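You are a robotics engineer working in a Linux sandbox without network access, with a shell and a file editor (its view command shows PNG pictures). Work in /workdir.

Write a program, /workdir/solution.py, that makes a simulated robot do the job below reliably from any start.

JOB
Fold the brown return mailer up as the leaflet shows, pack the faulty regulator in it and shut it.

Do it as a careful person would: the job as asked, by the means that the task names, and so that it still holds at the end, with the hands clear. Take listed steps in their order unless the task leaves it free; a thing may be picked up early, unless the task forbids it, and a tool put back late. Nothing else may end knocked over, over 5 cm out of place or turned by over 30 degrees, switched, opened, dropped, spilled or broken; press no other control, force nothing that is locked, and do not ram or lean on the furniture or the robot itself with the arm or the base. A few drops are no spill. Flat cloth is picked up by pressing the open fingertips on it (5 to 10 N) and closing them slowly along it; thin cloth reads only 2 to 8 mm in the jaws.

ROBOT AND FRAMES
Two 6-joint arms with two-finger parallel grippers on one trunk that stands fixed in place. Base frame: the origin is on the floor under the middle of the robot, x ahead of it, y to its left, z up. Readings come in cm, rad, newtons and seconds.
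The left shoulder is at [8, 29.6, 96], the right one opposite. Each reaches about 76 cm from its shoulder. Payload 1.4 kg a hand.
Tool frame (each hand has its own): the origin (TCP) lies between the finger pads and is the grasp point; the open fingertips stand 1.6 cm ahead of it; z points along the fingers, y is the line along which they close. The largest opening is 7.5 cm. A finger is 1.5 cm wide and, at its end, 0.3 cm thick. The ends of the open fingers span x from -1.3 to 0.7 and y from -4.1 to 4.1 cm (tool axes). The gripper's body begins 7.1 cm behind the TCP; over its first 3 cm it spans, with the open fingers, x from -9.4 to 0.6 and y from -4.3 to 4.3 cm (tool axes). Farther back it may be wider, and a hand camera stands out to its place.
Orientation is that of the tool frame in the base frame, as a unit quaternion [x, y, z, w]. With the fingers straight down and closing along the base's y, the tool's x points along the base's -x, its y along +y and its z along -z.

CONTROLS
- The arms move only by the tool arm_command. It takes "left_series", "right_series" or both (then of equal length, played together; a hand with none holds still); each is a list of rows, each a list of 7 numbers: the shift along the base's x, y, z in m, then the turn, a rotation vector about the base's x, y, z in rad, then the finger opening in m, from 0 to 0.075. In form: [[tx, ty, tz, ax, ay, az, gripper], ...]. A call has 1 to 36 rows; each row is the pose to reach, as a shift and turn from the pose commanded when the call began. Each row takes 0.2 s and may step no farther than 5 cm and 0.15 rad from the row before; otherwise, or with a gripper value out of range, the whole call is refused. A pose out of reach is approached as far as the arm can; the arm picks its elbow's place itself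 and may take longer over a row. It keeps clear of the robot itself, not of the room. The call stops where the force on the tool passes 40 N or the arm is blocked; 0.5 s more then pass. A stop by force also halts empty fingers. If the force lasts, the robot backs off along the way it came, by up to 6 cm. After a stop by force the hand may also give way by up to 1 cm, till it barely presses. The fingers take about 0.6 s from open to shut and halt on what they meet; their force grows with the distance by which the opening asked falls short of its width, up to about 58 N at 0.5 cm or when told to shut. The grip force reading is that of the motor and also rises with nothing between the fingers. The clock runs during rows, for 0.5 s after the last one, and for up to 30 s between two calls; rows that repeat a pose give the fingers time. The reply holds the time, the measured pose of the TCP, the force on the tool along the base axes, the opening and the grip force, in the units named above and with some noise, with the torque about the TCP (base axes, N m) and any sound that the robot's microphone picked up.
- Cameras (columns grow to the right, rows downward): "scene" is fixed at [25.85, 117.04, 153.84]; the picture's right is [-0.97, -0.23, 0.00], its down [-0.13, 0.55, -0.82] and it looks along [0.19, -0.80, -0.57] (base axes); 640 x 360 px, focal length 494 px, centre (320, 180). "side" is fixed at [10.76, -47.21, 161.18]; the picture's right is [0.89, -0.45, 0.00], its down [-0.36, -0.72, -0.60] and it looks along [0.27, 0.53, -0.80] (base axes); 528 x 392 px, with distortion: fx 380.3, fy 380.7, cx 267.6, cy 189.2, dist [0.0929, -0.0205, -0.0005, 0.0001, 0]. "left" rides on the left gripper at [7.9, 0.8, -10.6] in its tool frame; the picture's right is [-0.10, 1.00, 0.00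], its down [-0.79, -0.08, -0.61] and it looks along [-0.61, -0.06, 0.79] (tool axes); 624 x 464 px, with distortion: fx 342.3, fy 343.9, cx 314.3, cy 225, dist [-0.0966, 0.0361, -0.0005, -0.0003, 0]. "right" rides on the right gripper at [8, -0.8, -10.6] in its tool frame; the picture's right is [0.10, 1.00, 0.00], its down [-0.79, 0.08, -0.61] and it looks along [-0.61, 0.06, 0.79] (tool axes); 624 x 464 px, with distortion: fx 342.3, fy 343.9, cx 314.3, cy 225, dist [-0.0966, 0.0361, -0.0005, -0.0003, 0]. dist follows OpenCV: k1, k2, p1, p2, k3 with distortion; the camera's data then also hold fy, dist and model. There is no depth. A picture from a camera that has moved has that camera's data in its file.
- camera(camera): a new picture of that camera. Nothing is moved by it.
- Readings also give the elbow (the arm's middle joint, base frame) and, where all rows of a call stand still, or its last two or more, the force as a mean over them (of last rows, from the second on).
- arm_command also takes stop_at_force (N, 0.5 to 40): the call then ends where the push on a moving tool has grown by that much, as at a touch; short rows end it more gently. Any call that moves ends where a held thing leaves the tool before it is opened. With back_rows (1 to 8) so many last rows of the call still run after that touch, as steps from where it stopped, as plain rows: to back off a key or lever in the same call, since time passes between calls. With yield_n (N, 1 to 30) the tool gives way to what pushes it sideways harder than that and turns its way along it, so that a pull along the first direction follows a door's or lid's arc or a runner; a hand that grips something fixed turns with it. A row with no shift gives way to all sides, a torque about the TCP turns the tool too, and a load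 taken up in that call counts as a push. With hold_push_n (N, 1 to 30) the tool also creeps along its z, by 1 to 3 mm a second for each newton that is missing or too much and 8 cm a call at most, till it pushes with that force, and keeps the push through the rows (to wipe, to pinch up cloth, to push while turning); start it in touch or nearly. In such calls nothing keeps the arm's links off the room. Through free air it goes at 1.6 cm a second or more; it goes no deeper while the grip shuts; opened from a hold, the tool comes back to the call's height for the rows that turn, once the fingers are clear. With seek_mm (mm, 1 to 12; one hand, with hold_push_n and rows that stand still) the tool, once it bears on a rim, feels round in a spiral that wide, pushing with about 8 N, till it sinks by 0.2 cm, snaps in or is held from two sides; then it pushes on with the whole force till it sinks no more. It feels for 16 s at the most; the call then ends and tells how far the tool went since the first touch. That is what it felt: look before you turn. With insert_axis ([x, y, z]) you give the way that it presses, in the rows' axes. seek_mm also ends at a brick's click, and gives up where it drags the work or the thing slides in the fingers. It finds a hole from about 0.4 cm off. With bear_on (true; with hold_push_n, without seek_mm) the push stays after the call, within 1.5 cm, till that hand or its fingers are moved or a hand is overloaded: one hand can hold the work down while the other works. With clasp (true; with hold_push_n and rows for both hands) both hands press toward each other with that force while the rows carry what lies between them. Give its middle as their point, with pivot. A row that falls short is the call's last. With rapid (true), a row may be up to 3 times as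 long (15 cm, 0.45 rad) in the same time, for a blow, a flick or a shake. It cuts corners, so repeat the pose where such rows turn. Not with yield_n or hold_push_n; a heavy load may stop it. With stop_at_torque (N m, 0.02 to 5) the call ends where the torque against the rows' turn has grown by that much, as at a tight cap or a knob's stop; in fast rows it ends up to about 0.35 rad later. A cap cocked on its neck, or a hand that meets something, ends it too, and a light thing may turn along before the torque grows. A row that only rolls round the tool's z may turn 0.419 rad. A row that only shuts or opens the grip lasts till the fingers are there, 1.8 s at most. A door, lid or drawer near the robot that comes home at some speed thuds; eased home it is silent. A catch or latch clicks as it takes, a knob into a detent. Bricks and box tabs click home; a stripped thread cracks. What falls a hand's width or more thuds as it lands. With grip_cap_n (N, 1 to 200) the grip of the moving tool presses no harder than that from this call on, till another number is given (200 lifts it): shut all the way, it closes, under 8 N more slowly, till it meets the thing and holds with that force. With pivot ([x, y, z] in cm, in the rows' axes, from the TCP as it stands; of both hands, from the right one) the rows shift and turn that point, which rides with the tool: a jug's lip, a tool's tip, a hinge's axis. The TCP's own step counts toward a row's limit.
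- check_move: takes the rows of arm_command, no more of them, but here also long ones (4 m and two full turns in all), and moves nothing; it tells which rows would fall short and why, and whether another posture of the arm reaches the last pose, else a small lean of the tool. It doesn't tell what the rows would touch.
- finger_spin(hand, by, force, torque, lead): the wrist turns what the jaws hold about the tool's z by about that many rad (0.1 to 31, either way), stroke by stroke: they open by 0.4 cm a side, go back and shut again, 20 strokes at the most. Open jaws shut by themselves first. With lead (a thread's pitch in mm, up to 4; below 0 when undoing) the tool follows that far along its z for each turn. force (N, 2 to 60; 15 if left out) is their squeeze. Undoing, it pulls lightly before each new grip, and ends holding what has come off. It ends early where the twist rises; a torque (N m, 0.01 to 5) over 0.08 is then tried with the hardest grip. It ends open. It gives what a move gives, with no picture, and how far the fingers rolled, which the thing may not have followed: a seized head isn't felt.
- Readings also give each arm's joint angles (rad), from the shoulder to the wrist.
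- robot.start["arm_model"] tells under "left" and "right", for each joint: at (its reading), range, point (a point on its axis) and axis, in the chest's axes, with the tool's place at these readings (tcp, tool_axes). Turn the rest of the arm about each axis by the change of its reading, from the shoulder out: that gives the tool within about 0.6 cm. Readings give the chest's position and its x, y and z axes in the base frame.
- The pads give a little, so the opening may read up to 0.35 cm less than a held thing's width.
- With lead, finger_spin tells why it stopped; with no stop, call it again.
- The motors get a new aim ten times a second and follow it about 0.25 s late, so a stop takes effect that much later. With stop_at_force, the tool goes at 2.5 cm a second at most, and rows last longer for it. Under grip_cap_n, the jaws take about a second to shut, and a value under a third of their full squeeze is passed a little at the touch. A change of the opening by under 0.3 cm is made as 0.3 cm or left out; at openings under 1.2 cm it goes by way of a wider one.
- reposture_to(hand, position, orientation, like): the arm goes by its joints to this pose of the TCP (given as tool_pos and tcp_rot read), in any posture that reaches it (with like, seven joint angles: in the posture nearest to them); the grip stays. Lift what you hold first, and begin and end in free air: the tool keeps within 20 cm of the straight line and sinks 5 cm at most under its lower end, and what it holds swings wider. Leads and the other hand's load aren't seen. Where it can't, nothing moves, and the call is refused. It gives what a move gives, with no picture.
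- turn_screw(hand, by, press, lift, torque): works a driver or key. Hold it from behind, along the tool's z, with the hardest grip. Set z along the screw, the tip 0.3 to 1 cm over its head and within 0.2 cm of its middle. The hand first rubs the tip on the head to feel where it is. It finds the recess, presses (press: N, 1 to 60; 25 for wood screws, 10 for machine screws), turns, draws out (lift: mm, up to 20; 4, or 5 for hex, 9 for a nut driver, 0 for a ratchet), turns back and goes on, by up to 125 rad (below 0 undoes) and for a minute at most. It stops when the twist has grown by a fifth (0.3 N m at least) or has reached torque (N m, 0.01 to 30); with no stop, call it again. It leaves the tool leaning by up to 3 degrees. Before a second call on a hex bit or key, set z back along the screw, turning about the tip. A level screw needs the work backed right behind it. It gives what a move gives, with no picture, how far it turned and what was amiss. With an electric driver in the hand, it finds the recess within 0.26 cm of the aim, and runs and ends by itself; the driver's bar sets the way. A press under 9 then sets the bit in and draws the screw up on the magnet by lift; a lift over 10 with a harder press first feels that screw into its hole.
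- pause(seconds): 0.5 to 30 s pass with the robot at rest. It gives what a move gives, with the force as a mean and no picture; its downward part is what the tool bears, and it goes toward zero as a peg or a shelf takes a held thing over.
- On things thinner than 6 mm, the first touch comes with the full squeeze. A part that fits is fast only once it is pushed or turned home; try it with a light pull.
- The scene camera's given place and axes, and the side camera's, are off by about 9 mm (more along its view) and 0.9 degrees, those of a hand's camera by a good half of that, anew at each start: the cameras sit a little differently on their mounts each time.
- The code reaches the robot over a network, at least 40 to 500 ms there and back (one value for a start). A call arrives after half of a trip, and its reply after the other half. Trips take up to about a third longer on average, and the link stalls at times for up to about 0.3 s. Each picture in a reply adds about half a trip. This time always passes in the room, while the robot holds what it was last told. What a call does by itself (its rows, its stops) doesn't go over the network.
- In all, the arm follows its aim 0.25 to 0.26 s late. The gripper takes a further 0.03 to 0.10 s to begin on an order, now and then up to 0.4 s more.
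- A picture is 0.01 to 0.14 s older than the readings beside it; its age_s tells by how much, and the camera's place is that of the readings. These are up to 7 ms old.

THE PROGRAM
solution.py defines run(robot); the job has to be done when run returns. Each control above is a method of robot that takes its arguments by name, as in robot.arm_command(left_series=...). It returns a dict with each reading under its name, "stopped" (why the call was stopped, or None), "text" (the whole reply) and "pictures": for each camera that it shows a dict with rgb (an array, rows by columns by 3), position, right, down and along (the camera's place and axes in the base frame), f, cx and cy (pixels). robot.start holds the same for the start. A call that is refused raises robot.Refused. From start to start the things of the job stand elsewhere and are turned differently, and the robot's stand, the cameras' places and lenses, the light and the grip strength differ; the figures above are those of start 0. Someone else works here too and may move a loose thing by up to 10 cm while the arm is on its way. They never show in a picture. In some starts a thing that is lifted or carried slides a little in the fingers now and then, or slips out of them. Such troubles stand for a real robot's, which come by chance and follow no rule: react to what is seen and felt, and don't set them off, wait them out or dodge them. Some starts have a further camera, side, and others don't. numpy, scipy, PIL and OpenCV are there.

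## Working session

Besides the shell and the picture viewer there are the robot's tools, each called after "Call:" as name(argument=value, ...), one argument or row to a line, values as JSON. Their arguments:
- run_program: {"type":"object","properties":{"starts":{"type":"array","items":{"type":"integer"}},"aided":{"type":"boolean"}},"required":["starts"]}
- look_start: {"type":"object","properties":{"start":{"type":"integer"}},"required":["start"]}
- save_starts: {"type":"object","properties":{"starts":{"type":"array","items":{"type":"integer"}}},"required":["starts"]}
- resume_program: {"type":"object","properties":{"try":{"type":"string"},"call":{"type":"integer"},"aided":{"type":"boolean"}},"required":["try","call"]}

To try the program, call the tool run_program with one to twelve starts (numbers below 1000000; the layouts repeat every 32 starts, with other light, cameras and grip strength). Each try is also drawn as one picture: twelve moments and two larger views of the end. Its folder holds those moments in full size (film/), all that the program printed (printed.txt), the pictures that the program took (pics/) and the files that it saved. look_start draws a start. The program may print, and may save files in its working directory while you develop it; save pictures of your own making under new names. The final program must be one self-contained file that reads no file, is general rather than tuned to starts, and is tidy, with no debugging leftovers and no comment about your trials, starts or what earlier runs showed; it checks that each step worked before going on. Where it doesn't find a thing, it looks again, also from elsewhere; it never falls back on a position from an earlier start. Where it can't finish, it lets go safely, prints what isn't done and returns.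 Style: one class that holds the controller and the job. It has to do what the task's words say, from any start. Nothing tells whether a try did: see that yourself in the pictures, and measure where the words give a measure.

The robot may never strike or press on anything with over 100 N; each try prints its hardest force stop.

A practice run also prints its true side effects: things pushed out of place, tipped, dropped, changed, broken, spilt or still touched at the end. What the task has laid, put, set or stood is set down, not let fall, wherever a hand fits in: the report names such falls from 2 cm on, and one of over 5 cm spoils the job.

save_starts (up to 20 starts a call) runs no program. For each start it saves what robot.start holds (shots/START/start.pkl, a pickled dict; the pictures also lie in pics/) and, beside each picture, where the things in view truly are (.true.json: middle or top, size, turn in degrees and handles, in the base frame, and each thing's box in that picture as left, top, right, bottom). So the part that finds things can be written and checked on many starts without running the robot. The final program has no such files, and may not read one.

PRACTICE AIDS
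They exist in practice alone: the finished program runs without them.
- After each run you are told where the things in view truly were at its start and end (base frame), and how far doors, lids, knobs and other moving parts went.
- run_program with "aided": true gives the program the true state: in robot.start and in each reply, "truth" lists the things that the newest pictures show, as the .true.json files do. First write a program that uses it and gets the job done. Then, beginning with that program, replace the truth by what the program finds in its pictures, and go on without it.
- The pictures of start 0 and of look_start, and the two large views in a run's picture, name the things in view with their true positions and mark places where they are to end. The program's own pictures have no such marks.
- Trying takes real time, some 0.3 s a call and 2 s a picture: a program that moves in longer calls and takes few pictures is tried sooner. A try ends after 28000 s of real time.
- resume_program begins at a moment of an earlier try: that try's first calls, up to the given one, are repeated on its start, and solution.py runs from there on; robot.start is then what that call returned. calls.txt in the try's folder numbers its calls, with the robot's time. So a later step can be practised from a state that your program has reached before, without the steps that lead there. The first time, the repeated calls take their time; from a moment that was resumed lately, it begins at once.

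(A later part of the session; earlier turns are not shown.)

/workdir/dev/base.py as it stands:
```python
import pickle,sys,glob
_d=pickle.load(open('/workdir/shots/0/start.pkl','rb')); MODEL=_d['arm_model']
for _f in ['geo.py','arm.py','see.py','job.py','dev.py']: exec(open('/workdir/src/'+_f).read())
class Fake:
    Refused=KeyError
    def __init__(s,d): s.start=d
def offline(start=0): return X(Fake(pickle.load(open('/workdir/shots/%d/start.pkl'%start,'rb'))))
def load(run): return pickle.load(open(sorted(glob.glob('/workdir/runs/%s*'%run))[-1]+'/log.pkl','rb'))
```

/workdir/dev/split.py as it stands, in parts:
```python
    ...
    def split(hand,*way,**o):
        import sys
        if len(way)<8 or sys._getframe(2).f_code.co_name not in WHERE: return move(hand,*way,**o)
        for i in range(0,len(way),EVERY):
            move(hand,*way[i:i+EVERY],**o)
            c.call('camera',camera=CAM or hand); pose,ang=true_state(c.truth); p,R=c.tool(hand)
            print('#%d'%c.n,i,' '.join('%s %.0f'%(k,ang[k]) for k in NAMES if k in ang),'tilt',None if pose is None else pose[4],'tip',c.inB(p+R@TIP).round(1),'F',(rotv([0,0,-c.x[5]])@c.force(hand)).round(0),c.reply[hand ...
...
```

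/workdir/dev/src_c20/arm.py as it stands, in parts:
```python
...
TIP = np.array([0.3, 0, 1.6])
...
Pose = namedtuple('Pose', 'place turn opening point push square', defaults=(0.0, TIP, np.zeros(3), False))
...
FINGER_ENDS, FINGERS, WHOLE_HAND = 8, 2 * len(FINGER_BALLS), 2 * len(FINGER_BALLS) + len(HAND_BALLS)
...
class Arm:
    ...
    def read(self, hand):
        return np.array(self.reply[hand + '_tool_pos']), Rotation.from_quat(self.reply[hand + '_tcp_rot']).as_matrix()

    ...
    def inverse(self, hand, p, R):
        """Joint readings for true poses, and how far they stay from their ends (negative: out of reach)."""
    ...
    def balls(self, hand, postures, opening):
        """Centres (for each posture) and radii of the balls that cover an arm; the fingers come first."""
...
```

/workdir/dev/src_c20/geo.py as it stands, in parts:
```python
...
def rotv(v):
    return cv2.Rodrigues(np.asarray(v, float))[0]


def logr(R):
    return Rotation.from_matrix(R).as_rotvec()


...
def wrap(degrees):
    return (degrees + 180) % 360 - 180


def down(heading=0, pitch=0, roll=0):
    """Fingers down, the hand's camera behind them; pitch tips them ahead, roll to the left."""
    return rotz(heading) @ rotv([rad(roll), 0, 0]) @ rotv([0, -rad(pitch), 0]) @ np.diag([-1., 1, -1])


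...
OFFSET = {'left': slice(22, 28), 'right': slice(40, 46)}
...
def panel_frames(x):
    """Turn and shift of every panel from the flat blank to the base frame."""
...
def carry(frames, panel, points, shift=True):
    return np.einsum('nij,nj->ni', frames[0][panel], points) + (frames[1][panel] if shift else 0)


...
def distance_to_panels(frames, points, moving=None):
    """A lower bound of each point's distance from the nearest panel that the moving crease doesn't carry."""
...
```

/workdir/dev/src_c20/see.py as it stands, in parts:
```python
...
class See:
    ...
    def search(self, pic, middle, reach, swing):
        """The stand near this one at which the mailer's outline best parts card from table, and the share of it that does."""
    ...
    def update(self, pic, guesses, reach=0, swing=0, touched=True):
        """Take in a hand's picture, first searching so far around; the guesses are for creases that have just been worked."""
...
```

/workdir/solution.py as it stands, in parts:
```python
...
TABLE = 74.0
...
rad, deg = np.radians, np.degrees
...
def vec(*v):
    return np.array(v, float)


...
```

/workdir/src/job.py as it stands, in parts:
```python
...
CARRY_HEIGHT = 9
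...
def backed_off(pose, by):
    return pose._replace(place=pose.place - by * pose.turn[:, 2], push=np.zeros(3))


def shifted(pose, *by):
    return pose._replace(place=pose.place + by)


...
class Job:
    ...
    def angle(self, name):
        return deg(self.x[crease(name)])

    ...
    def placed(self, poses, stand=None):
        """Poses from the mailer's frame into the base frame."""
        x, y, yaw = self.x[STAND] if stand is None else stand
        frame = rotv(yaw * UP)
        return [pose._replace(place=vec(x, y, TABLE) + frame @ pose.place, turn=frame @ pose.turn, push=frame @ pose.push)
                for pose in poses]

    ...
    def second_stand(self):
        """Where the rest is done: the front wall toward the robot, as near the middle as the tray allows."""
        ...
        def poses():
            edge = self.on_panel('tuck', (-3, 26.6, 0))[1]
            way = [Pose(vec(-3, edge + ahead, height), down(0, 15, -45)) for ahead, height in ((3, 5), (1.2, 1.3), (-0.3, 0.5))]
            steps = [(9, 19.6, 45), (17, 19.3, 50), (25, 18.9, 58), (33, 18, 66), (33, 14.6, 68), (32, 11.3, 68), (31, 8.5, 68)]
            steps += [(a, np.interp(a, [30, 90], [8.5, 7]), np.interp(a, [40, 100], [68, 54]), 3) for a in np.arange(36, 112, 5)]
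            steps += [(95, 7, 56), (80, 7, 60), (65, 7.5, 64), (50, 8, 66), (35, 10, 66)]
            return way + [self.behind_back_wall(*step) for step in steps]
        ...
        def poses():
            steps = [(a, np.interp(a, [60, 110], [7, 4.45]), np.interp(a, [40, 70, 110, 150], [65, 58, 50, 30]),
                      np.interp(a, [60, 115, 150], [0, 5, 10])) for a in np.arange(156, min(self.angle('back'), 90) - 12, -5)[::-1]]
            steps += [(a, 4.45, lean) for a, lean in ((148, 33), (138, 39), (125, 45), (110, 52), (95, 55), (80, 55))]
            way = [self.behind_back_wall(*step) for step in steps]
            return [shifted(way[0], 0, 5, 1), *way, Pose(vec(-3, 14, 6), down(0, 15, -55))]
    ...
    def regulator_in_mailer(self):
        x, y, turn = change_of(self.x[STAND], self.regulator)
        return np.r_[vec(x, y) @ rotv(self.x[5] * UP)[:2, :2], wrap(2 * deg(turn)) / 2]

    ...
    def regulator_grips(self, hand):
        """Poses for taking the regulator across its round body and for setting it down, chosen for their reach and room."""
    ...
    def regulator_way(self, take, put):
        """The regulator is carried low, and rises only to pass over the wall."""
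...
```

```bash
cd /workdir; cat > dev/carry.py <<'E'
exec(open('/workdir/dev/base.py').read())
import builtins; P=builtins.print
def print(*a): pass
ST=pickle.load(open('/workdir/dev/packst.pkl','rb'))
def at(lay):
    d,st,r=ST[lay]; c=offline(0); c.__dict__.update(pickle.loads(st)); c.reply=r; c.obstacles.pop('regulator',None); c.attempt=0
    return c
def fine(poses,n=8):
    out=[]
    for a,b in zip(poses,poses[1:]):
        for t in np.linspace(0,1,n,endpoint=False):
            out.append((a.place*(1-t)+b.place*t, rotv(t*logr(b.turn@a.turn.T))@a.turn))
    return out
def gaps(c,poses,hand='right'):
    f=fine(poses); R=np.array([r for _,r in f]); p=np.array([p for p,_ in f])
    q,m=c.inverse(hand,p-R@TIP,R)
    cen,rad_=c.balls(hand,q+c.x[OFFSET[hand]],5.2)
    d=distance_to_panels(panel_frames(c.x),cen)-rad_
    return d[:,:FINGERS].min(1),d[:,FINGERS:WHOLE_HAND].min(1),d[:,WHOLE_HAND:].min(1),m
if __name__=='__main__' and len(sys.argv)>1:
  for lay in range(32):
    c=at(lay); take,put=c.regulator_grips('right'); way=c.regulator_way(take,put)
    g=gaps(c,way); n=len(way)
    seg=lambda v:' '.join('%4.1f'%v[i*8:i*8+8].min() for i in range(1,n-3))
    P('%2d'%lay,'reg %5.1f %5.1f %4.0f'%tuple(c.regulator_in_mailer()),'lid %3.0f wR %3.0f'%(c.angle('lid'),c.angle('wingR')),'| fing',seg(g[0]),'| hand',seg(g[1]),'| arm',seg(g[2]))
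E
python3 dev/carry.py 1
```

```text
 0 reg  21.3   5.8  -64 lid   1 wR  -0 | fing  3.7  2.9  4.5  0.8  0.8 | hand  4.0  3.3  5.1  1.7  0.7 | arm  6.3  7.6 10.0  6.5  2.9
 1 reg  37.1   3.7  -39 lid  -0 wR  -0 | fing 19.8  6.9  4.6  0.2  0.2 | hand 20.1  7.6  5.3  1.4  0.2 | arm 25.0 12.1 10.3  6.3  2.4
 2 reg  29.7   0.2  -12 lid  -1 wR  -0 | fing 14.8  6.1  4.8  0.6  0.6 | hand 15.5  6.8  5.4  1.7  0.5 | arm 21.0 11.7 10.5  6.5  2.7
 3 reg  31.4  11.1   -6 lid  -1 wR  -0 | fing 15.0  5.7  4.7  0.8  0.8 | hand 15.4  6.4  5.3  1.8  0.7 | arm 21.4 11.0 10.4  6.5  2.9
 4 reg  32.7  -9.4   -9 lid  -1 wR  -0 | fing 19.9  6.9  4.7  1.1  1.1 | hand 20.8  7.7  5.4  1.9  1.1 | arm 26.8 12.6 10.4  6.7  3.2
 5 reg  27.7   5.1   84 lid  -1 wR   0 | fing  8.9  5.9  4.6  1.0  1.0 | hand  8.6  6.3  5.3  1.8  0.9 | arm  7.9  7.9 10.3  6.6  3.1
 6 reg  32.9  -2.9  -58 lid  -0 wR  -0 | fing 17.2  6.7  4.6  0.5  0.5 | hand 17.5  7.6  5.3  1.6  0.5 | arm 20.5 12.1 10.3  6.4  2.7
 7 reg  27.3   7.5   57 lid  -1 wR  -0 | fing  8.7  4.7  4.7  0.9  0.9 | hand  3.4  4.2  5.3  1.8  0.8 | arm  2.9  4.7 10.3  6.6  3.0
 8 reg  40.8  11.3  -10 lid  -1 wR  -0 | fing 24.3  6.9  4.7  0.6  0.6 | hand 24.7  7.6  5.4  1.7  0.5 | arm 29.7 12.0 10.4  6.5  2.8
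 9 reg  43.7  -8.4  -76 lid  -0 wR  -0 | fing 28.9  6.6  2.8  0.2  0.2 | hand 28.9  7.0  3.1  0.9 -0.1 | arm 29.9 10.8  9.0  5.9  1.8
10 reg  26.9   5.6   52 lid  -0 wR  -0 | fing  8.1  5.0  4.7  0.7  0.7 | hand  2.4  3.4  5.3  1.7  0.6 | arm  2.6  4.6 10.3  6.5  2.8
11 reg  28.5   3.6   -9 lid  -1 wR   0 | fing 12.5  5.7  4.7  1.2  1.1 | hand 13.1  6.4  5.3  2.0  1.2 | arm 18.8 11.1 10.3  6.8  3.4
12 reg  25.3   7.0  -75 lid  -1 wR   0 | fing  7.2  4.9  4.8  1.0  1.0 | hand  7.6  5.4  5.4  1.9  1.0 | arm  8.0  8.0 10.5  6.7  3.2
13 reg  21.9  -0.6   34 lid  -1 wR   0 | fing  7.0  4.9  4.7  0.5  0.5 | hand  7.5  5.5  5.3  1.6  0.4 | arm 13.1 10.6 10.3  6.4  2.6
14 reg  35.4  -5.4   -1 lid  -1 wR   0 | fing 22.6  6.9  4.7  0.9  0.9 | hand 23.1  7.6  5.3  1.8  0.8 | arm 28.4 12.5 10.3  6.6  3.0
15 reg  22.9   7.0   54 lid  -0 wR  -0 | fing  3.9  3.3  4.3  0.5  0.5 | hand  2.7  3.1  4.9  1.4  0.5 | arm  2.5  4.9 10.0  6.0  2.1
16 reg  30.2   3.3  -66 lid  -1 wR  -0 | fing 12.8  6.4  4.7  0.5  0.5 | hand 13.0  7.1  5.3  1.6  0.4 | arm 15.3 11.5 10.3  6.4  2.6
17 reg  47.7   6.1  -69 lid  -0 wR  -0 | fing 29.9  8.3  4.6  0.4  0.4 | hand 30.2  8.9  5.2  1.6  0.4 | arm 30.4 12.9 10.1  6.3  2.6
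18 reg  29.4   9.5    5 lid  -1 wR  -0 | fing 13.3  5.5  4.8  1.1  1.1 | hand 13.8  6.2  5.4  2.0  1.0 | arm 20.0 10.9 10.5  6.8  3.2
19 reg  38.4   8.5   35 lid  -0 wR   0 | fing 20.9  6.8  4.6  0.8  0.8 | hand  9.5  7.4  5.3  1.7  0.7 | arm 13.3 10.6 10.3  6.6  3.0
20 reg  26.9  15.2   30 lid  -0 wR   0 | fing 11.1  3.6  3.7  0.3  0.3 | hand  1.9  1.7  4.2  0.7  0.1 | arm  5.1  5.5  9.4  4.8  0.2
21 reg  38.8   1.1   90 lid  -1 wR  -0 | fing 20.8  7.2  4.6  0.6  0.6 | hand 20.9  8.3  5.3  1.6  0.5 | arm 20.6 12.5 10.3  6.4  2.7
22 reg  34.4  -3.7  -39 lid  -1 wR  -0 | fing 19.5  6.9  4.8  0.8  0.8 | hand 20.0  7.8  5.4  1.8  0.8 | arm 24.9 12.4 10.5  6.6  3.0
23 reg  21.4  13.0   38 lid  -1 wR  -0 | fing  6.7  0.7  2.4  0.9  0.9 | hand  0.8  0.8  3.1  1.2  0.6 | arm  3.6  5.6  8.1  4.9  0.5
24 reg  36.1   5.7   53 lid  -0 wR   0 | fing 17.4  6.9  4.6  0.5  0.5 | hand 10.5  7.7  5.2  1.6  0.4 | arm 11.9 11.4 10.2  6.4  2.6
25 reg  29.5  10.5    4 lid  -1 wR  -0 | fing 13.4  5.5  4.8  0.8  0.8 | hand 14.0  6.1  5.4  1.8  0.8 | arm 20.2 10.8 10.4  6.6  3.0
26 reg  31.3   9.7   80 lid   1 wR   0 | fing 12.6  5.7  4.5  0.9  0.9 | hand 10.5  6.2  5.1  1.8  0.8 | arm  9.3  9.3 10.1  6.6  3.0
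27 reg  24.8   8.2  -77 lid  -0 wR  -0 | fing  6.5  4.2  4.6  0.9  0.9 | hand  6.6  4.7  5.3  1.8  0.9 | arm  6.5  7.0 10.3  6.6  3.1
28 reg  39.0   3.8  -57 lid   0 wR  -0 | fing 21.5  7.2  4.6  0.5  0.5 | hand 21.7  7.9  5.2  1.6  0.4 | arm 24.5 12.2 10.2  6.3  2.6
29 reg  36.9  -3.6   -2 lid  -1 wR  -0 | fing 23.5  6.9  4.6  0.8  0.8 | hand 24.1  7.6  5.3  1.7  0.7 | arm 29.5 12.5 10.3  6.5  2.9
30 reg  23.8  12.1   -4 lid  -1 wR   0 | fing  8.1  4.7  4.6  0.7  0.7 | hand  8.4  5.4  5.2  1.7  0.6 | arm 14.0 10.0 10.2  6.4  2.8
31 reg  37.6  -8.2   73 lid  -0 wR  -0 | fing 21.6  6.8  4.8  0.8  0.8 | hand 16.3  8.6  5.4  1.8  0.7 | arm 19.6 12.2 10.5  6.6  2.9
```

```bash
cd /workdir; grep -n "    def " src/job.py | cut -c1-110 | sed -n 1,45p; python3 - <<'E'
import re
s=open('/workdir/src/job.py').read()
for name in ('choose_stand','best_stand','work_stand','pick_stand'):
    m=re.search(r'    def %s\(.*?(?=\n    def |\n    # ----|\Z)'%name,s,re.S)
    if m: print(m.group(0))
E
```

```text
37:    def do_job(self):
64:    def achieve(self, task, work, done=None, attempts=ATTEMPTS, **creases):
90:    def fold(self, name, wanted, least, work, *arguments):
95:    def withdraw(self):
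106:    def angle(self, name):
109:    def locked(self, side):
112:    def panel(self, name, **angles):
121:    def on_panel(self, name, point, **angles):
125:    def placed(self, poses, stand=None):
132:    def at(self, *point):
135:    def off(self, stand):
140:    def survey(self):
157:    def find_mailer(self, **creases):
173:    def calibrate(self, views):
186:    def find_regulator(self, *likely):
205:    def overview(self, hand, target=(0, 2, 5), **guesses):
211:    def take_stock(self, *names):
224:    def approach(self, hand, make, moving=None, pinch=False, **options):
235:    def park(self, hand):
240:    def lift_off(self, hand, by=7):
245:    def release(self, hand):
257:    def beyond_tray(self, places):
262:    def room(self, stands, points):
267:    def first_stand(self):
273:    def second_stand(self):
284:    def lay_out(self, within=2.2):
293:    def next_stroke(self, goal, shortest=4.5):
306:    def first_legs(self, goal):
323:    def pressing_pose(self, hand, place, height=0.0, force=0.0):
330:    def finger_paths(self, change):
347:    def drag(self, change, paths, force=7):
376:    def peel_tuck(self, hand='left', upto=48):
380:        def pose(roll, opening, height=0.0, push=0 * UP, span=5.7):
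394:    def pin_floor(self, hand, place, turn, force=18):
401:    def behind_back_wall(self, a, radius=4.45, lean=55, force=0.0):
406:    def push_back_wall(self, poses, pinned, ending, seconds, **guesses):
424:    def raise_back_wall(self):
426:        def poses():
437:    def fold_back_wall(self):
439:        def poses():
447:    def front_grip(self, hand, a, pitch, reach=2.0, opening=0.0, press=0.0):
454:    def check_pinch(self, hand):
459:    def carried(self, pose, goal):
466:    def hold_tuck(self, hand):
470:        def poses():
```

```bash
cd /workdir; sed -n 1,156p src/job.py | cut -c1-170; sed -n 186,204p src/job.py; sed -n 255,293p src/job.py
```

```text
SIDE = {'L': -1, 'R': 1}
WORKER = {'L': 'left', 'R': 'right'}
ATTEMPTS = 4
# Corners of the two shut fingertips.
BLADE = np.array([(-1.5, -0.45, 0.3), (-1.5, 0.45, 0.3), (0.6, -0.45, 0.3), (0.6, 0.45, 0.3), (0.6, 0, 1.6), (-0.8, 0, 1.6)])
OUTLINE = RIM_POINT[~RIM_FOLD][::3, :2]
STAND_SCALE = np.array([1, 1, 15.])
TRAY_HALF, CLEAR_DEPTH = np.array([8, 6.5]), 41
# Carried so high, the regulator clears the wall even if it hangs low in the fingers.
CARRY_HEIGHT = 9
# Swing, pitch, roll and distance of the views that tell how an arm misreads itself.
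CALIBRATION_VIEWS = ((0, 10, 0, 36), (35, 15, 15, 26), (-35, 20, -20, 24), (0, 35, 0, 24))
SEARCH_PLACES = ((48, -20), (48, 0), (48, 24), (56, -34), (38, -34), (48, 42), (60, 10))


def finger(side, opening):
    """The end of the pad on this side of the tool."""
    return TIP + (0, side * opening / 2, 0)


def backed_off(pose, by):
    return pose._replace(place=pose.place - by * pose.turn[:, 2], push=np.zeros(3))


def shifted(pose, *by):
    return pose._replace(place=pose.place + by)


def change_of(begin, end):
    """From one stand (x, y, turn) to another, turning the shorter way."""
    return np.r_[end[:2] - begin[:2], rad(wrap(deg(end[2] - begin[2])))]


class Job:
    # ---- the job

    def do_job(self):
        try:
            self.achieve('finding the blank and the regulator', self.survey)
            self.achieve('laying the blank out', self.lay_out)
            self.achieve('measuring the arms against the blank', lambda: self.calibrate(CALIBRATION_VIEWS))
            self.fold('tuck', 11, 9, self.peel_tuck)
            self.fold('back', 35, 28, self.raise_back_wall)
            self.fold('back', 80, 70, self.fold_back_wall)
            self.fold('front', 48, 42, self.raise_front_wall)
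            for side in 'RL':
                for wall in ('front', 'back'):
                    self.fold(wall + 'ear' + side, 80, 65, self.fold_ear, wall, side)
            for side in 'RL':
                self.clicks = 0
                self.achieve('rolling in a side wall', lambda: self.lock_side(side), lambda: self.locked(side),
                             **{'outer' + side: 50, 'top' + side: 50, 'inner' + side: 50})
            self.achieve('packing the regulator', self.pack, self.packed, 2 * ATTEMPTS)
            self.fold('tuck', 58, 50, self.fold_tuck)
            for side in 'RL':
                self.fold('wing' + side, 25, 20, self.start_wing, side)
                self.fold('wing' + side, 83, 78, self.fold_wing, side)
            self.achieve('shutting the lid', self.shut_lid, lambda: self.angle('lid') > 84, lid=55, tuck=60)
            print('The regulator is packed and the mailer is shut.')
        except Hitch as task:
            print(f'Not done: {task}, and all that comes after it.')
        self.withdraw()

    def achieve(self, task, work, done=None, attempts=ATTEMPTS, **creases):
        """Work until it is done; after a hitch, get clear and look anew at the mailer and at the creases, which may be left so."""
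        upset = False
        print('==', self.stage, task, self.n)  # DEV
        for self.attempt in range(attempts):
            try:
                if upset:
                    self.withdraw()
                    self.unsettle(6)
                    self.find_mailer(**creases)
                    if creases:
                        self.take_stock(*creases)
                    upset = False
                self.before = self.x.copy()
                if not (done and done()):
                    work()
                if not done or done():
                    return
                print('   not yet', task, [round(self.angle(name)) for name in creases])  # DEV
                upset = self.attempt > 0
            except self.troubles as hitch:
                print(f'Trouble while {task}: {hitch}')
                self.trouble()  # DEV
                upset = True
        raise Hitch(task)

    def fold(self, name, wanted, least, work, *arguments):
        """Work a crease until it rests at the wanted angle; with each attempt a smaller one will do."""
        self.achieve(f'folding the crease "{name}"', lambda: work(*arguments),
                     lambda: self.angle(name) >= np.interp(self.attempt, [0, ATTEMPTS - 1], [wanted, least]), **{name: wanted})

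    def withdraw(self):
        """Let go of everything and park both hands."""
        for hand in sorted(HANDS, key=lambda hand: hand == self.holder):
            for step in (self.release, self.park):
                try:
                    step(hand)
                except self.troubles as hitch:
                    print(f'Trouble while withdrawing the {hand} hand: {hitch}')

    # ---- the mailer's frame: x along the floor, y toward the lid, z up from the table

    def angle(self, name):
        return deg(self.x[crease(name)])

    def locked(self, side):
        return 'outer' + side in self.fixed

    def panel(self, name, **angles):
        """Turn and shift from the flat blank to a panel in the mailer's frame, if these creases stood so."""
        x = self.x.copy()
        x[POSE] = 0, 0, CARD / 2, 0, 0, 0
        for panel, angle in angles.items():
            x[crease(panel)] = rad(angle)
        R, t = panel_frames(x)
        return R[PANEL[name]], t[PANEL[name]]

    def on_panel(self, name, point, **angles):
        R, t = self.panel(name, **angles)
        return R @ point + t

    def placed(self, poses, stand=None):
        """Poses from the mailer's frame into the base frame."""
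        x, y, yaw = self.x[STAND] if stand is None else stand
        frame = rotv(yaw * UP)
        return [pose._replace(place=vec(x, y, TABLE) + frame @ pose.place, turn=frame @ pose.turn, push=frame @ pose.push)
                for pose in poses]

    def at(self, *point):
        return vec(*self.x[:2], TABLE) + rotv(self.x[5] * UP) @ point

    def off(self, stand):
        return np.linalg.norm(change_of(self.x[STAND], stand) * STAND_SCALE)

    # ---- finding things

    def survey(self):
        pics = [self.develop(camera, pic) for camera, pic in self.reply['pictures'].items()] if self.attempt == 0 else []
        if pics:
            stand, _ = max((self.search(pic, vec(46, 15, 0), 20, 180) for pic in pics), key=lambda found: found[1])
            print('  start', stand * (1, 1, 57.3), _)  # DEV
            self.expect(STAND, stand, (4, 4, rad(8)))
            for pic in pics:
                self.note_table_edge(pic)
        self.find_mailer()
        self.calibrate(CALIBRATION_VIEWS[:3])
        self.find_regulator()
        self.tray = self.regulator
        corners = stood(self.tray, TRAY_HALF * lattice([-1, 1], [-1, 1]))
        self.obstacles['tray'] = vec(*corners.min(0), TABLE), vec(*corners.max(0), TABLE + 1.4)
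        self.obstacles['back of the table'] = vec(self.edge + CLEAR_DEPTH + 3, -60, TABLE), vec(150, 60, TABLE + 26)
        self.park('right')

    def find_regulator(self, *likely):
        """Look for the regulator, first at the likely places and then all over the table, and again from close above."""
        for place in [*likely, *SEARCH_PLACES]:
            hand = 'right' if place[1] < 30 else 'left'
            try:
                pic = self.look_from_afar(hand, vec(*place, TABLE + 2), 36)
                self.note_table_edge(pic)
                found = self.find_label(pic)
                if found is not None:
                    found = self.find_label(self.look_from_afar(hand, vec(*found[:2], LABEL_HEIGHT), 22, pitch=-8))
            except Hitch:
                continue
            if found is not None:
                self.regulator = found
                self.obstacles['regulator'] = vec(*found[:2] - 4, TABLE), vec(*found[:2] + 4, TABLE + 3.8)
                self.compare_regulator()  # DEV
                return
        raise Hitch('the regulator is not to be seen')

    # ---- where the work is done

    def beyond_tray(self, places):
        """How far places lie outside the tray's rim."""
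        beyond = np.abs((places - self.tray[:2]) @ rotv(self.tray[2] * UP)[:2, :2]) - TRAY_HALF
        return np.linalg.norm(np.maximum(beyond, 0), axis=-1) + np.minimum(beyond.max(-1), 0)

    def room(self, stands, points):
        """For each stand, how far these points of the flat blank keep from the tray and from the back of the table."""
        places = stood(stands, points)
        return np.minimum(self.beyond_tray(places), self.edge + CLEAR_DEPTH - places[..., 0]).min(-1)

    def first_stand(self):
        """Where the long walls are raised: the lid to the left."""
        y = np.arange(15, 30)
        stands = np.c_[np.full(len(y), max(np.clip(self.edge + 17, 38, 43), self.edge + 10)), y, rad(y - 12)]
        return stands[np.minimum(self.room(stands, OUTLINE), 5).argmax()]

    def second_stand(self):
        """Where the rest is done: the front wall toward the robot, as near the middle as the tray allows."""
        y = np.arange(11, 30)
        x = np.maximum(np.interp(y, [12, 24], [42, 39.5]), self.edge + 7.5)
        stands = np.c_[x, y, rad(-84 - 1.3 * (x - 42))]
        if self.locked('R'):
            room = self.room(stands, OUTLINE[(OUTLINE[:, 1] < 10) & (OUTLINE[:, 0] < 12)])
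        else:
            room = self.room(np.linspace(self.first_stand(), stands, 8), OUTLINE[OUTLINE[:, 1] < 6]).min(0)
        return stands[np.minimum(room, 1.5).argmax()]

    def lay_out(self, within=2.2):
        goal = self.first_stand()
        print('  goal', goal, self.second_stand(), 'edge', self.edge)  # DEV
        for _ in range(16):
            if self.off(goal) < within + self.attempt:
                return
            self.drag(*self.next_stroke(goal))
        raise Hitch('the blank does not follow')

    def next_stroke(self, goal, shortest=4.5):
```

```bash
cd /workdir; grep -n "second_stand" src/job.py | cut -c1-200; python3 - <<'E'
import re
s=open('/workdir/src/job.py').read()
for name in ('carried','hold_front','hold_box','lock_side','steady_front','hold_front_wall'):
    m=re.search(r'    def %s\(.*?(?=\n    def |\n    # ----|\Z)'%name,s,re.S)
    if m: print(m.group(0))
E
grep -n "    def " src/job.py | cut -c1-110 | sed -n 45,70p
python3 - <<'E'
exec(open('/workdir/dev/carry.py').read())
for lay in range(32):
    c=at(lay); f=dict(c.fixed) if isinstance(c.fixed,dict) else c.fixed
    now=c.second_stand(); lk=c.locked; c.locked=lambda s:False; first=c.second_stand()
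    P(lay,'box %.1f %.1f %.0f'%(*c.x[:2],deg(c.x[5])),'| for R y=%d'%first[1],'for L y=%d'%now[1],'edge %.1f'%c.edge,'reg %.0f %.0f'%tuple(c.regulator[:2]))
E
```

```text
273:    def second_stand(self):
286:        print('  goal', goal, self.second_stand(), 'edge', self.edge)  # DEV
528:        goal, within = self.second_stand(), 1.2 if self.attempt else 2.4
    def carried(self, pose, goal):
        """The poses by which a hand that holds the mailer so lifts it to another stand."""
        change = change_of(self.x[STAND], goal)
        change[:2] = change[:2] @ rotv(self.x[5] * UP)[:2, :2]
        lifted = [self.placed([shifted(pose, 0, 0, 0.8)], share * change)[0] for share in np.linspace(0, 1, 14)]
        return [shifted(pose, 0, 0, -TABLE) for pose in lifted + self.placed([pose], change)]

    def hold_front(self, hand, pitch=25, upright=89.3):
        """Pinch the front wall, set it upright and press the mailer on the table at its second stand.

        The wall must not lean in, or the top of a side wall would come down on its edge.
        """
        if self.holder == hand:
            return
        self.release(other_hand(hand))
        self.park(other_hand(hand))
        goal, within = self.second_stand(), 1.2 if self.attempt else 2.4

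        def poses():
            rest, wide = max(self.angle('front'), 62), np.interp(self.angle('front'), [45, 58, 85], [5.2, 4, 3.2])
            way = [self.front_grip(hand, rest, pitch, *grip) for grip in ((10, wide), (6, wide), (2, wide), (2, 0), (2, 0), (2, 0))]
            way += [self.front_grip(hand, a, pitch, press=press) for a, press in zip(np.linspace(rest, upright, 5), np.linspace(4, 14, 5))]
            if self.off(goal) < within:
                return way
            moved = self.carried(self.front_grip(hand, upright, pitch), goal)
            return way[:-2] + moved + [moved[-1]._replace(push=way[-1].push)]
        way = self.approach(hand, poses, 'front' if self.off(goal) < within else 'floor', True)
        self.move(hand, *way[:5], step=1.5)
        self.check_pinch(hand)
        self.holder = hand
        if self.off(goal) >= within:
            self.expect(STAND, goal, (0.7, 0.7, rad(3)))
        self.expect(crease('front'), rad(upright), rad(2))
        self.move(hand, *way[5:], step=1.5, turn=0.08, carrying=True)
        self.overview(other_hand(hand))

    def lock_side(self, side):
        """A side wall holds once both its tabs have clicked into the floor."""
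        if self.clicks < 2:
            self.roll_in(side)
        if self.clicks:
            self.press_ridge(side)
        if self.clicks >= 2 - self.attempt // 2:
            self.fixed += [name + side for name in ('outer', 'top', 'inner', 'frontear', 'backear')]

470:        def poses():
481:    def tipped(self, holder, pivot, axis, angle):
486:    def raise_front_wall(self):
490:        def pose(a, reach=2.3, opening=0.0, press=0.0):
493:        def poses():
519:    def hold_front(self, hand, pitch=25, upright=89.3):
530:        def poses():
550:    def fold_ear(self, wall, side):
553:        def pose(a, behind=0.0):
562:        def poses():
578:    def square_back_wall(self, side):
582:        def pose(a, behind=0.0):
586:        def poses():
595:    def lock_side(self, side):
604:    def roll_in(self, side):
609:        def pose(a, bend, opening=0.0, force=3.0, behind=0.0, reach=3.0):
615:        def behind_outer(a, behind=0.0):
619:        def astride(opening, height, force=0.0):
622:        def poses():
662:    def get_under(self, side, beside, under):
674:    def press_ridge(self, side):
685:    def regulator_in_mailer(self):
689:    def packed(self):
692:    def regulator_grips(self, hand):
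694:        def grips(turned, skew, twist, pitch):
698:        def rating(choice):
0 box 41.7 11.1 -84 | for R y=22 for L y=11 edge 27.0 reg 50 -9
1 box 44.1 10.6 -83 | for R y=11 for L y=11 edge 32.0 reg 52 -26
2 box 41.6 11.7 -82 | for R y=14 for L y=11 edge 24.5 reg 46 -18
3 box 43.8 11.6 -82 | for R y=11 for L y=11 edge 32.0 reg 59 -18
4 box 44.0 10.9 -85 | for R y=11 for L y=11 edge 24.0 reg 38 -23
5 box 41.5 11.7 -83 | for R y=14 for L y=11 edge 27.5 reg 50 -15
6 box 44.1 11.2 -84 | for R y=11 for L y=11 edge 23.0 reg 45 -22
7 box 41.7 11.3 -83 | for R y=17 for L y=11 edge 29.0 reg 52 -15
8 box 48.1 9.9 -90 | for R y=11 for L y=11 edge 38.5 reg 60 -31
9 box 42.6 11.2 -83 | for R y=11 for L y=11 edge 27.5 reg 40 -33
10 box 41.8 11.5 -83 | for R y=17 for L y=11 edge 23.5 reg 51 -15
11 box 41.7 11.2 -83 | for R y=14 for L y=11 edge 28.5 reg 49 -17
12 box 41.8 11.5 -83 | for R y=15 for L y=11 edge 32.0 reg 52 -13
13 box 41.9 10.9 -84 | for R y=23 for L y=11 edge 23.0 reg 44 -11
14 box 43.9 11.2 -82 | for R y=11 for L y=11 edge 24.0 reg 44 -25
15 box 41.0 16.5 -83 | for R y=27 for L y=16 edge 32.0 reg 51 -5
16 box 43.4 12.1 -84 | for R y=12 for L y=11 edge 31.0 reg 50 -18
17 box 41.7 11.5 -83 | for R y=11 for L y=11 edge 28.5 reg 54 -35
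18 box 41.5 13.7 -84 | for R y=14 for L y=11 edge 28.5 reg 54 -14
19 box 41.4 11.3 -87 | for R y=11 for L y=11 edge 33.5 reg 52 -27
20 box 42.1 11.3 -83 | for R y=11 for L y=11 edge 33.5 reg 60 -14
21 box 41.6 11.4 -84 | for R y=11 for L y=11 edge 22.5 reg 47 -27
22 box 41.6 11.1 -84 | for R y=11 for L y=11 edge 22.5 reg 41 -24
23 box 41.7 11.6 -82 | for R y=22 for L y=11 edge 32.5 reg 58 -8
24 box 42.0 11.5 -83 | for R y=11 for L y=11 edge 28.0 reg 52 -24
25 box 41.5 13.6 -84 | for R y=14 for L y=11 edge 32.5 reg 55 -15
26 box 42.0 11.0 -85 | for R y=11 for L y=11 edge 27.5 reg 55 -19
27 box 42.1 11.2 -83 | for R y=15 for L y=11 edge 28.5 reg 53 -12
28 box 41.9 10.9 -84 | for R y=11 for L y=11 edge 27.5 reg 50 -28
29 box 44.0 11.5 -83 | for R y=11 for L y=11 edge 22.0 reg 45 -26
30 box 42.2 10.8 -84 | for R y=19 for L y=11 edge 33.0 reg 57 -12
31 box 42.2 10.8 -83 | for R y=11 for L y=11 edge 28.0 reg 39 -27
```

```bash
cd /workdir; cat > /tmp/t1.py <<'E'
exec(open('/workdir/dev/carry.py').read().split("if __name__")[0])
import time
for lay in (23,20,15,10):
    c=at(lay); t=time.time(); take,put=c.regulator_grips('right'); t=time.time()-t
    hd=wrap(deg(np.arctan2(take.turn[1,0],take.turn[0,0]))-deg(c.x[5]))
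    P(lay,c.regulator_in_mailer(),'chosen: tool x heading %.0f pitch %.0f'%(hd,deg(np.arccos(-take.turn[2,2]))),'time %.2f'%t)
    for pitch in (0,10,20,30,40):
        s=''
        for turned in (0,180):
          for skew in (-37,-25,-12,0,12,25,37):
            tk=Pose(vec(*c.regulator[:2], TABLE + 0.8), down(deg(c.regulator[2]) + turned + skew, pitch), 7.5)
            ps=[backed_off(tk,b) for b in (8,6,4,2,0)]
            q,m=c.inverse('right',np.array([p.place-p.turn@TIP for p in ps]),np.array([p.turn for p in ps]))
            cen,r=c.balls('right',q+c.x[OFFSET['right']],7.5)
            d=(distance_to_panels(panel_frames(c.x),cen)-r).min()
            s+=' %5.1f'%d if m.min()>0.1 else '     -'
          s+=' |'
        P('  pitch %2d'%pitch,s)
E
python3 /tmp/t1.py
```

```text
23 [21.45 13.02 38.13] chosen: tool x heading -130 pitch 30 time 0.51
  pitch  0      -     -     -     -     -     -     - |     -     -     -     -     -     -     - |
  pitch 10      -     -     -     -     -     -     - |     -     -     -     -     -     -     - |
  pitch 20      -     -     -     -     -     -     - |     -     -     -     -     -     -   3.9 |
  pitch 30      -     -     -     -     -     -     - |     -     -     -     -   1.0   1.8   1.8 |
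  pitch 40      -     -     -     -     -     -     - |     -     -     -  -1.5  -0.6  -0.0   0.6 |
20 [26.94 15.21 29.72] chosen: tool x heading -138 pitch 40 time 0.73
  pitch  0      -     -     -     -     -     -     - |     -     -     -     -     -     -     - |
  pitch 10      -     -     -     -     -     -     - |     -     -     -     -     -     -     - |
  pitch 20      -     -     -     -     -     -     - |     -     -     -     -     -     -     - |
  pitch 30      -     -     -     -     -     -     - |     -     -     -     -   0.2   4.0   7.2 |
  pitch 40      -     -     -     -     -     -     - |     -     -     -     -   0.5   4.1   5.7 |
15 [22.88  6.98 54.19] chosen: tool x heading -126 pitch 40 time 0.43
  pitch  0      -  -0.3   0.2     -     -     -     - |   0.7     -     -     -     -     -     - |
  pitch 10    2.1     -     -     -     -     -     - |     -   1.7   4.0   4.6   4.1   3.9   4.1 |
  pitch 20    4.2     -     -     -     -     -     - |     -   2.3   3.0   2.6   2.9   3.7   4.1 |
  pitch 30      -     -     -     -     -     -     - |     -   0.9   0.9   1.5   2.7   3.7   4.1 |
  pitch 40      -     -     -     -     -     -     - |     -     -  -0.3   1.4   2.7   3.7   4.1 |
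10 [26.89  5.57 52.15] chosen: tool x heading -153 pitch 40 time 0.47
  pitch  0    3.7   3.7     -     -     -     -     - |   4.8   6.0   7.6   9.3   9.3     -     - |
  pitch 10    5.5   5.2     -     -     -     -     - |   2.8   4.8   7.2   8.2   7.9   7.9   8.1 |
  pitch 20    7.5     -     -     -     -     -     - |   1.8   4.5   6.7   6.6   7.0   7.8   8.1 |
  pitch 30    9.4     -     -     -     -     -     - |   1.8   3.9   4.2   5.5   6.8   7.8   8.1 |
  pitch 40      -     -     -     -     -     -     - |   0.6   1.6   2.7   5.1   6.7   7.8   8.1 |
```

```bash
cd /workdir; cat > /tmp/t2.py <<'E'
exec(open('/workdir/dev/carry.py').read().split("if __name__")[0])
def way2(c,take,put,xv):
    (x, y, _), over = c.regulator_in_mailer(), shifted(put, 0, -1, CARRY_HEIGHT)
    across=[shifted(put,xv,-1,3.1)]+[shifted(put, 17, -1, 3.1), shifted(over, 17, 0, 0), over]
    return [backed_off(take, 8), take, shifted(take, 0, 0, 3)._replace(opening=0)]+c.placed(across+[shifted(put,0,0,2)])
for lay in (23,20,15,10,7,0,30):
  for dy in (0,3,6,9):
    c=at(lay); c.x[1]+=dy; c.x[0]=max(np.interp(c.x[1], [12, 24], [42, 39.5]), c.edge + 7.5)
    take,put=c.regulator_grips('right'); s=''
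    for xv in (17,21,24):
        g=gaps(c,way2(c,take,put,xv)); d=np.min(g[:3],0)
        s+=' | xv %d: '%xv+' '.join('%4.1f'%d[i*8:i*8+8].min() for i in range(0,7))+' m%.2f'%g[3].min()
    P('%2d y%4.1f'%(lay,c.x[1]),'reg %4.1f %4.1f'%tuple(c.regulator_in_mailer()[:2]),s)
E
python3 /tmp/t2.py
```

```text
23 y11.6 reg 21.4 12.7  | xv 17:  1.2  1.1  0.8  2.4  2.4  0.9  0.5 m0.26 | xv 21:  1.2  1.1  1.2  2.7  2.4  0.9  0.5 m0.26 | xv 24:  1.2  1.1  1.2  3.0  2.4  0.9  0.5 m0.26
23 y14.6 reg 24.4 12.8  | xv 17:  2.6  2.4  1.7  2.4  2.4  0.9  0.5 m0.26 | xv 21:  2.6  2.4  2.4  2.7  2.4  0.9  0.5 m0.26 | xv 24:  2.6  2.4  2.4  3.0  2.4  0.9  0.5 m0.26
23 y17.6 reg 27.5 13.0  | xv 17:  4.6  4.8  2.7  2.4  2.4  0.9  0.6 m0.15 | xv 21:  4.6  4.8  4.9  2.7  2.4  0.9  0.6 m0.15 | xv 24:  4.6  4.8  4.9  3.0  2.4  0.9  0.6 m0.15
23 y20.6 reg 30.6 13.2  | xv 17:  3.1  4.7  4.6  4.4  4.4  1.1  1.0 m0.19 | xv 21:  3.1  4.7  4.6  4.8  4.4  1.1  1.0 m0.19 | xv 24:  3.1  4.7  4.6  5.1  4.4  1.1  1.0 m0.19
20 y11.3 reg 27.0 15.3  | xv 17:  0.3  1.9  1.8  3.7  3.7  0.3  0.1 m0.41 | xv 21:  0.3  1.9  1.8  4.1  3.7  0.3  0.1 m0.41 | xv 24:  0.3  1.9  1.8  4.4  3.7  0.3  0.1 m0.41
20 y14.3 reg 30.0 15.4  | xv 17:  2.1  4.6  4.5  3.7  3.7  0.3  0.1 m0.41 | xv 21:  2.1  4.6  4.5  4.1  3.7  0.3  0.1 m0.41 | xv 24:  2.1  4.6  4.5  4.4  3.7  0.3  0.1 m0.41
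20 y17.3 reg 33.0 15.6  | xv 17:  4.4  7.6  5.7  3.7  3.7  0.3  0.1 m0.41 | xv 21:  4.4  7.6  7.6  4.1  3.7  0.3  0.1 m0.41 | xv 24:  4.4  7.6  7.6  4.4  3.7  0.3  0.1 m0.41
20 y20.3 reg 36.0 15.3  | xv 17:  7.3 10.5  6.0  3.7  3.7  0.3  0.1 m0.40 | xv 21:  7.3 10.5  8.9  4.1  3.7  0.3  0.1 m0.40 | xv 24:  7.3 10.5 10.5  4.4  3.7  0.3  0.1 m0.40
15 y16.5 reg 22.9  6.9  | xv 17:  2.0  2.5  3.1  4.3  4.3  0.5  0.5 m0.86 | xv 21:  2.0  2.5  3.1  4.7  4.3  0.5  0.5 m0.86 | xv 24:  2.0  2.5  3.1  5.1  4.3  0.5  0.5 m0.86
15 y19.5 reg 25.9  7.1  | xv 17:  1.9  2.7  4.4  4.4  4.4  0.5  0.5 m0.54 | xv 21:  1.9  2.7  4.4  4.9  4.4  0.5  0.5 m0.54 | xv 24:  1.9  2.7  4.4  5.2  4.4  0.5  0.5 m0.54
15 y22.5 reg 29.0  7.4  | xv 17:  3.8  5.5  5.4  4.4  4.4  0.6  0.5 m0.45 | xv 21:  3.8  5.5  5.7  4.9  4.4  0.6  0.5 m0.45 | xv 24:  3.8  5.5  5.7  5.2  4.4  0.6  0.5 m0.45
15 y25.5 reg 32.0  7.3  | xv 17:  4.9  6.6  6.1  4.6  4.6  0.6  0.5 m0.09 | xv 21:  4.9  6.6  6.5  5.0  4.6  0.6  0.5 m0.09 | xv 24:  4.9  6.6  6.5  5.4  4.6  0.6  0.5 m0.09
10 y11.5 reg 26.9  5.4  | xv 17:  1.6  2.4  3.4  4.7  4.7  0.7  0.6 m0.48 | xv 21:  1.6  2.4  3.4  5.1  4.7  0.7  0.6 m0.48 | xv 24:  1.6  2.4  3.4  5.4  4.7  0.7  0.6 m0.48
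10 y14.5 reg 29.9  5.5  | xv 17:  3.5  5.4  5.6  4.7  4.7  0.7  0.6 m0.48 | xv 21:  3.5  5.4  5.6  5.1  4.7  0.7  0.6 m0.48 | xv 24:  3.5  5.4  5.6  5.4  4.7  0.7  0.6 m0.48
10 y17.5 reg 33.0  5.8  | xv 17:  5.0  7.8  6.6  4.7  4.7  0.7  0.6 m0.48 | xv 21:  5.0  7.8  7.8  5.1  4.7  0.7  0.6 m0.48 | xv 24:  5.0  7.8  7.8  5.4  4.7  0.7  0.6 m0.48
10 y20.5 reg 36.0  6.0  | xv 17:  7.9 10.1  7.0  4.7  4.7  0.7  0.6 m0.48 | xv 21:  7.9 10.1  9.3  5.1  4.7  0.7  0.6 m0.48 | xv 24:  7.9 10.1 10.1  5.4  4.7  0.7  0.6 m0.48
 7 y11.3 reg 27.2  7.2  | xv 17:  2.4  3.0  4.2  4.7  4.7  0.9  0.8 m0.55 | xv 21:  2.4  3.0  4.2  5.1  4.7  0.9  0.8 m0.55 | xv 24:  2.4  3.0  4.2  5.4  4.7  0.9  0.8 m0.55
 7 y14.3 reg 30.3  7.3  | xv 17:  4.2  5.9  5.7  4.7  4.7  0.9  0.8 m0.55 | xv 21:  4.2  5.9  5.9  5.1  4.7  0.9  0.8 m0.55 | xv 24:  4.2  5.9  5.9  5.4  4.7  0.9  0.8 m0.55
 7 y17.3 reg 33.3  7.6  | xv 17:  6.1  8.0  6.4  4.7  4.7  0.9  0.8 m0.55 | xv 21:  6.1  8.0  8.1  5.1  4.7  0.9  0.8 m0.55 | xv 24:  6.1  8.0  8.1  5.4  4.7  0.9  0.8 m0.55
 7 y20.3 reg 36.4  7.9  | xv 17:  8.7 10.6  6.9  4.7  4.7  0.9  0.8 m0.55 | xv 21:  8.7 10.6  9.2  5.1  4.7  0.9  0.8 m0.55 | xv 24:  8.7 10.6 10.6  5.4  4.7  0.9  0.8 m0.55
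 0 y11.1 reg 21.2  5.5  | xv 17:  3.7  3.6  3.0  4.5  4.5  0.8  0.7 m0.94 | xv 21:  3.7  3.6  3.6  4.9  4.5  0.8  0.7 m0.94 | xv 24:  3.7  3.6  3.6  5.3  4.5  0.8  0.7 m0.93
 0 y14.1 reg 24.3  5.6  | xv 17:  6.7  6.7  4.8  4.5  4.5  0.8  0.7 m0.94 | xv 21:  6.7  6.7  6.1  4.9  4.5  0.8  0.7 m0.94 | xv 24:  6.7  6.7  6.7  5.3  4.5  0.8  0.7 m0.94
 0 y17.1 reg 27.3  5.9  | xv 17:  9.7  9.7  5.8  4.5  4.5  0.8  0.7 m0.94 | xv 21:  9.7  9.7  7.8  4.9  4.5  0.8  0.7 m0.94 | xv 24:  9.7  9.7  9.0  5.3  4.5  0.8  0.7 m0.94
 0 y20.1 reg 30.4  6.2  | xv 17: 12.8 12.8  6.2  4.5  4.5  0.8  0.7 m0.72 | xv 21: 12.8 12.8  8.8  4.9  4.5  0.8  0.7 m0.72 | xv 24: 12.8 12.8 10.5  5.3  4.5  0.8  0.7 m0.72
30 y10.8 reg 23.9 12.3  | xv 17:  8.6  8.2  4.6  4.6  4.6  0.7  0.6 m0.94 | xv 21:  8.6  8.2  6.4  5.0  4.6  0.7  0.6 m0.94 | xv 24:  8.6  8.2  7.4  5.4  4.6  0.7  0.6 m0.94
30 y13.8 reg 26.9 12.4  | xv 17: 11.5 11.0  5.1  4.6  4.6  0.7  0.6 m0.94 | xv 21: 11.5 11.0  7.9  5.0  4.6  0.7  0.6 m0.94 | xv 24: 11.5 11.0  9.3  5.4  4.6  0.7  0.6 m0.94
30 y16.8 reg 29.9 12.7  | xv 17: 14.5 14.0  5.4  4.6  4.6  0.7  0.6 m0.94 | xv 21: 14.5 14.0  8.9  5.0  4.6  0.7  0.6 m0.94 | xv 24: 14.5 14.0 10.6  5.4  4.6  0.7  0.6 m0.94
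30 y19.8 reg 33.0 12.9  | xv 17: 17.5 17.0  5.8  4.6  4.6  0.7  0.6 m0.74 | xv 21: 17.5 17.0  9.2  5.0  4.6  0.7  0.6 m0.74 | xv 24: 17.5 17.0 11.4  5.4  4.6  0.7  0.6 m0.74
```

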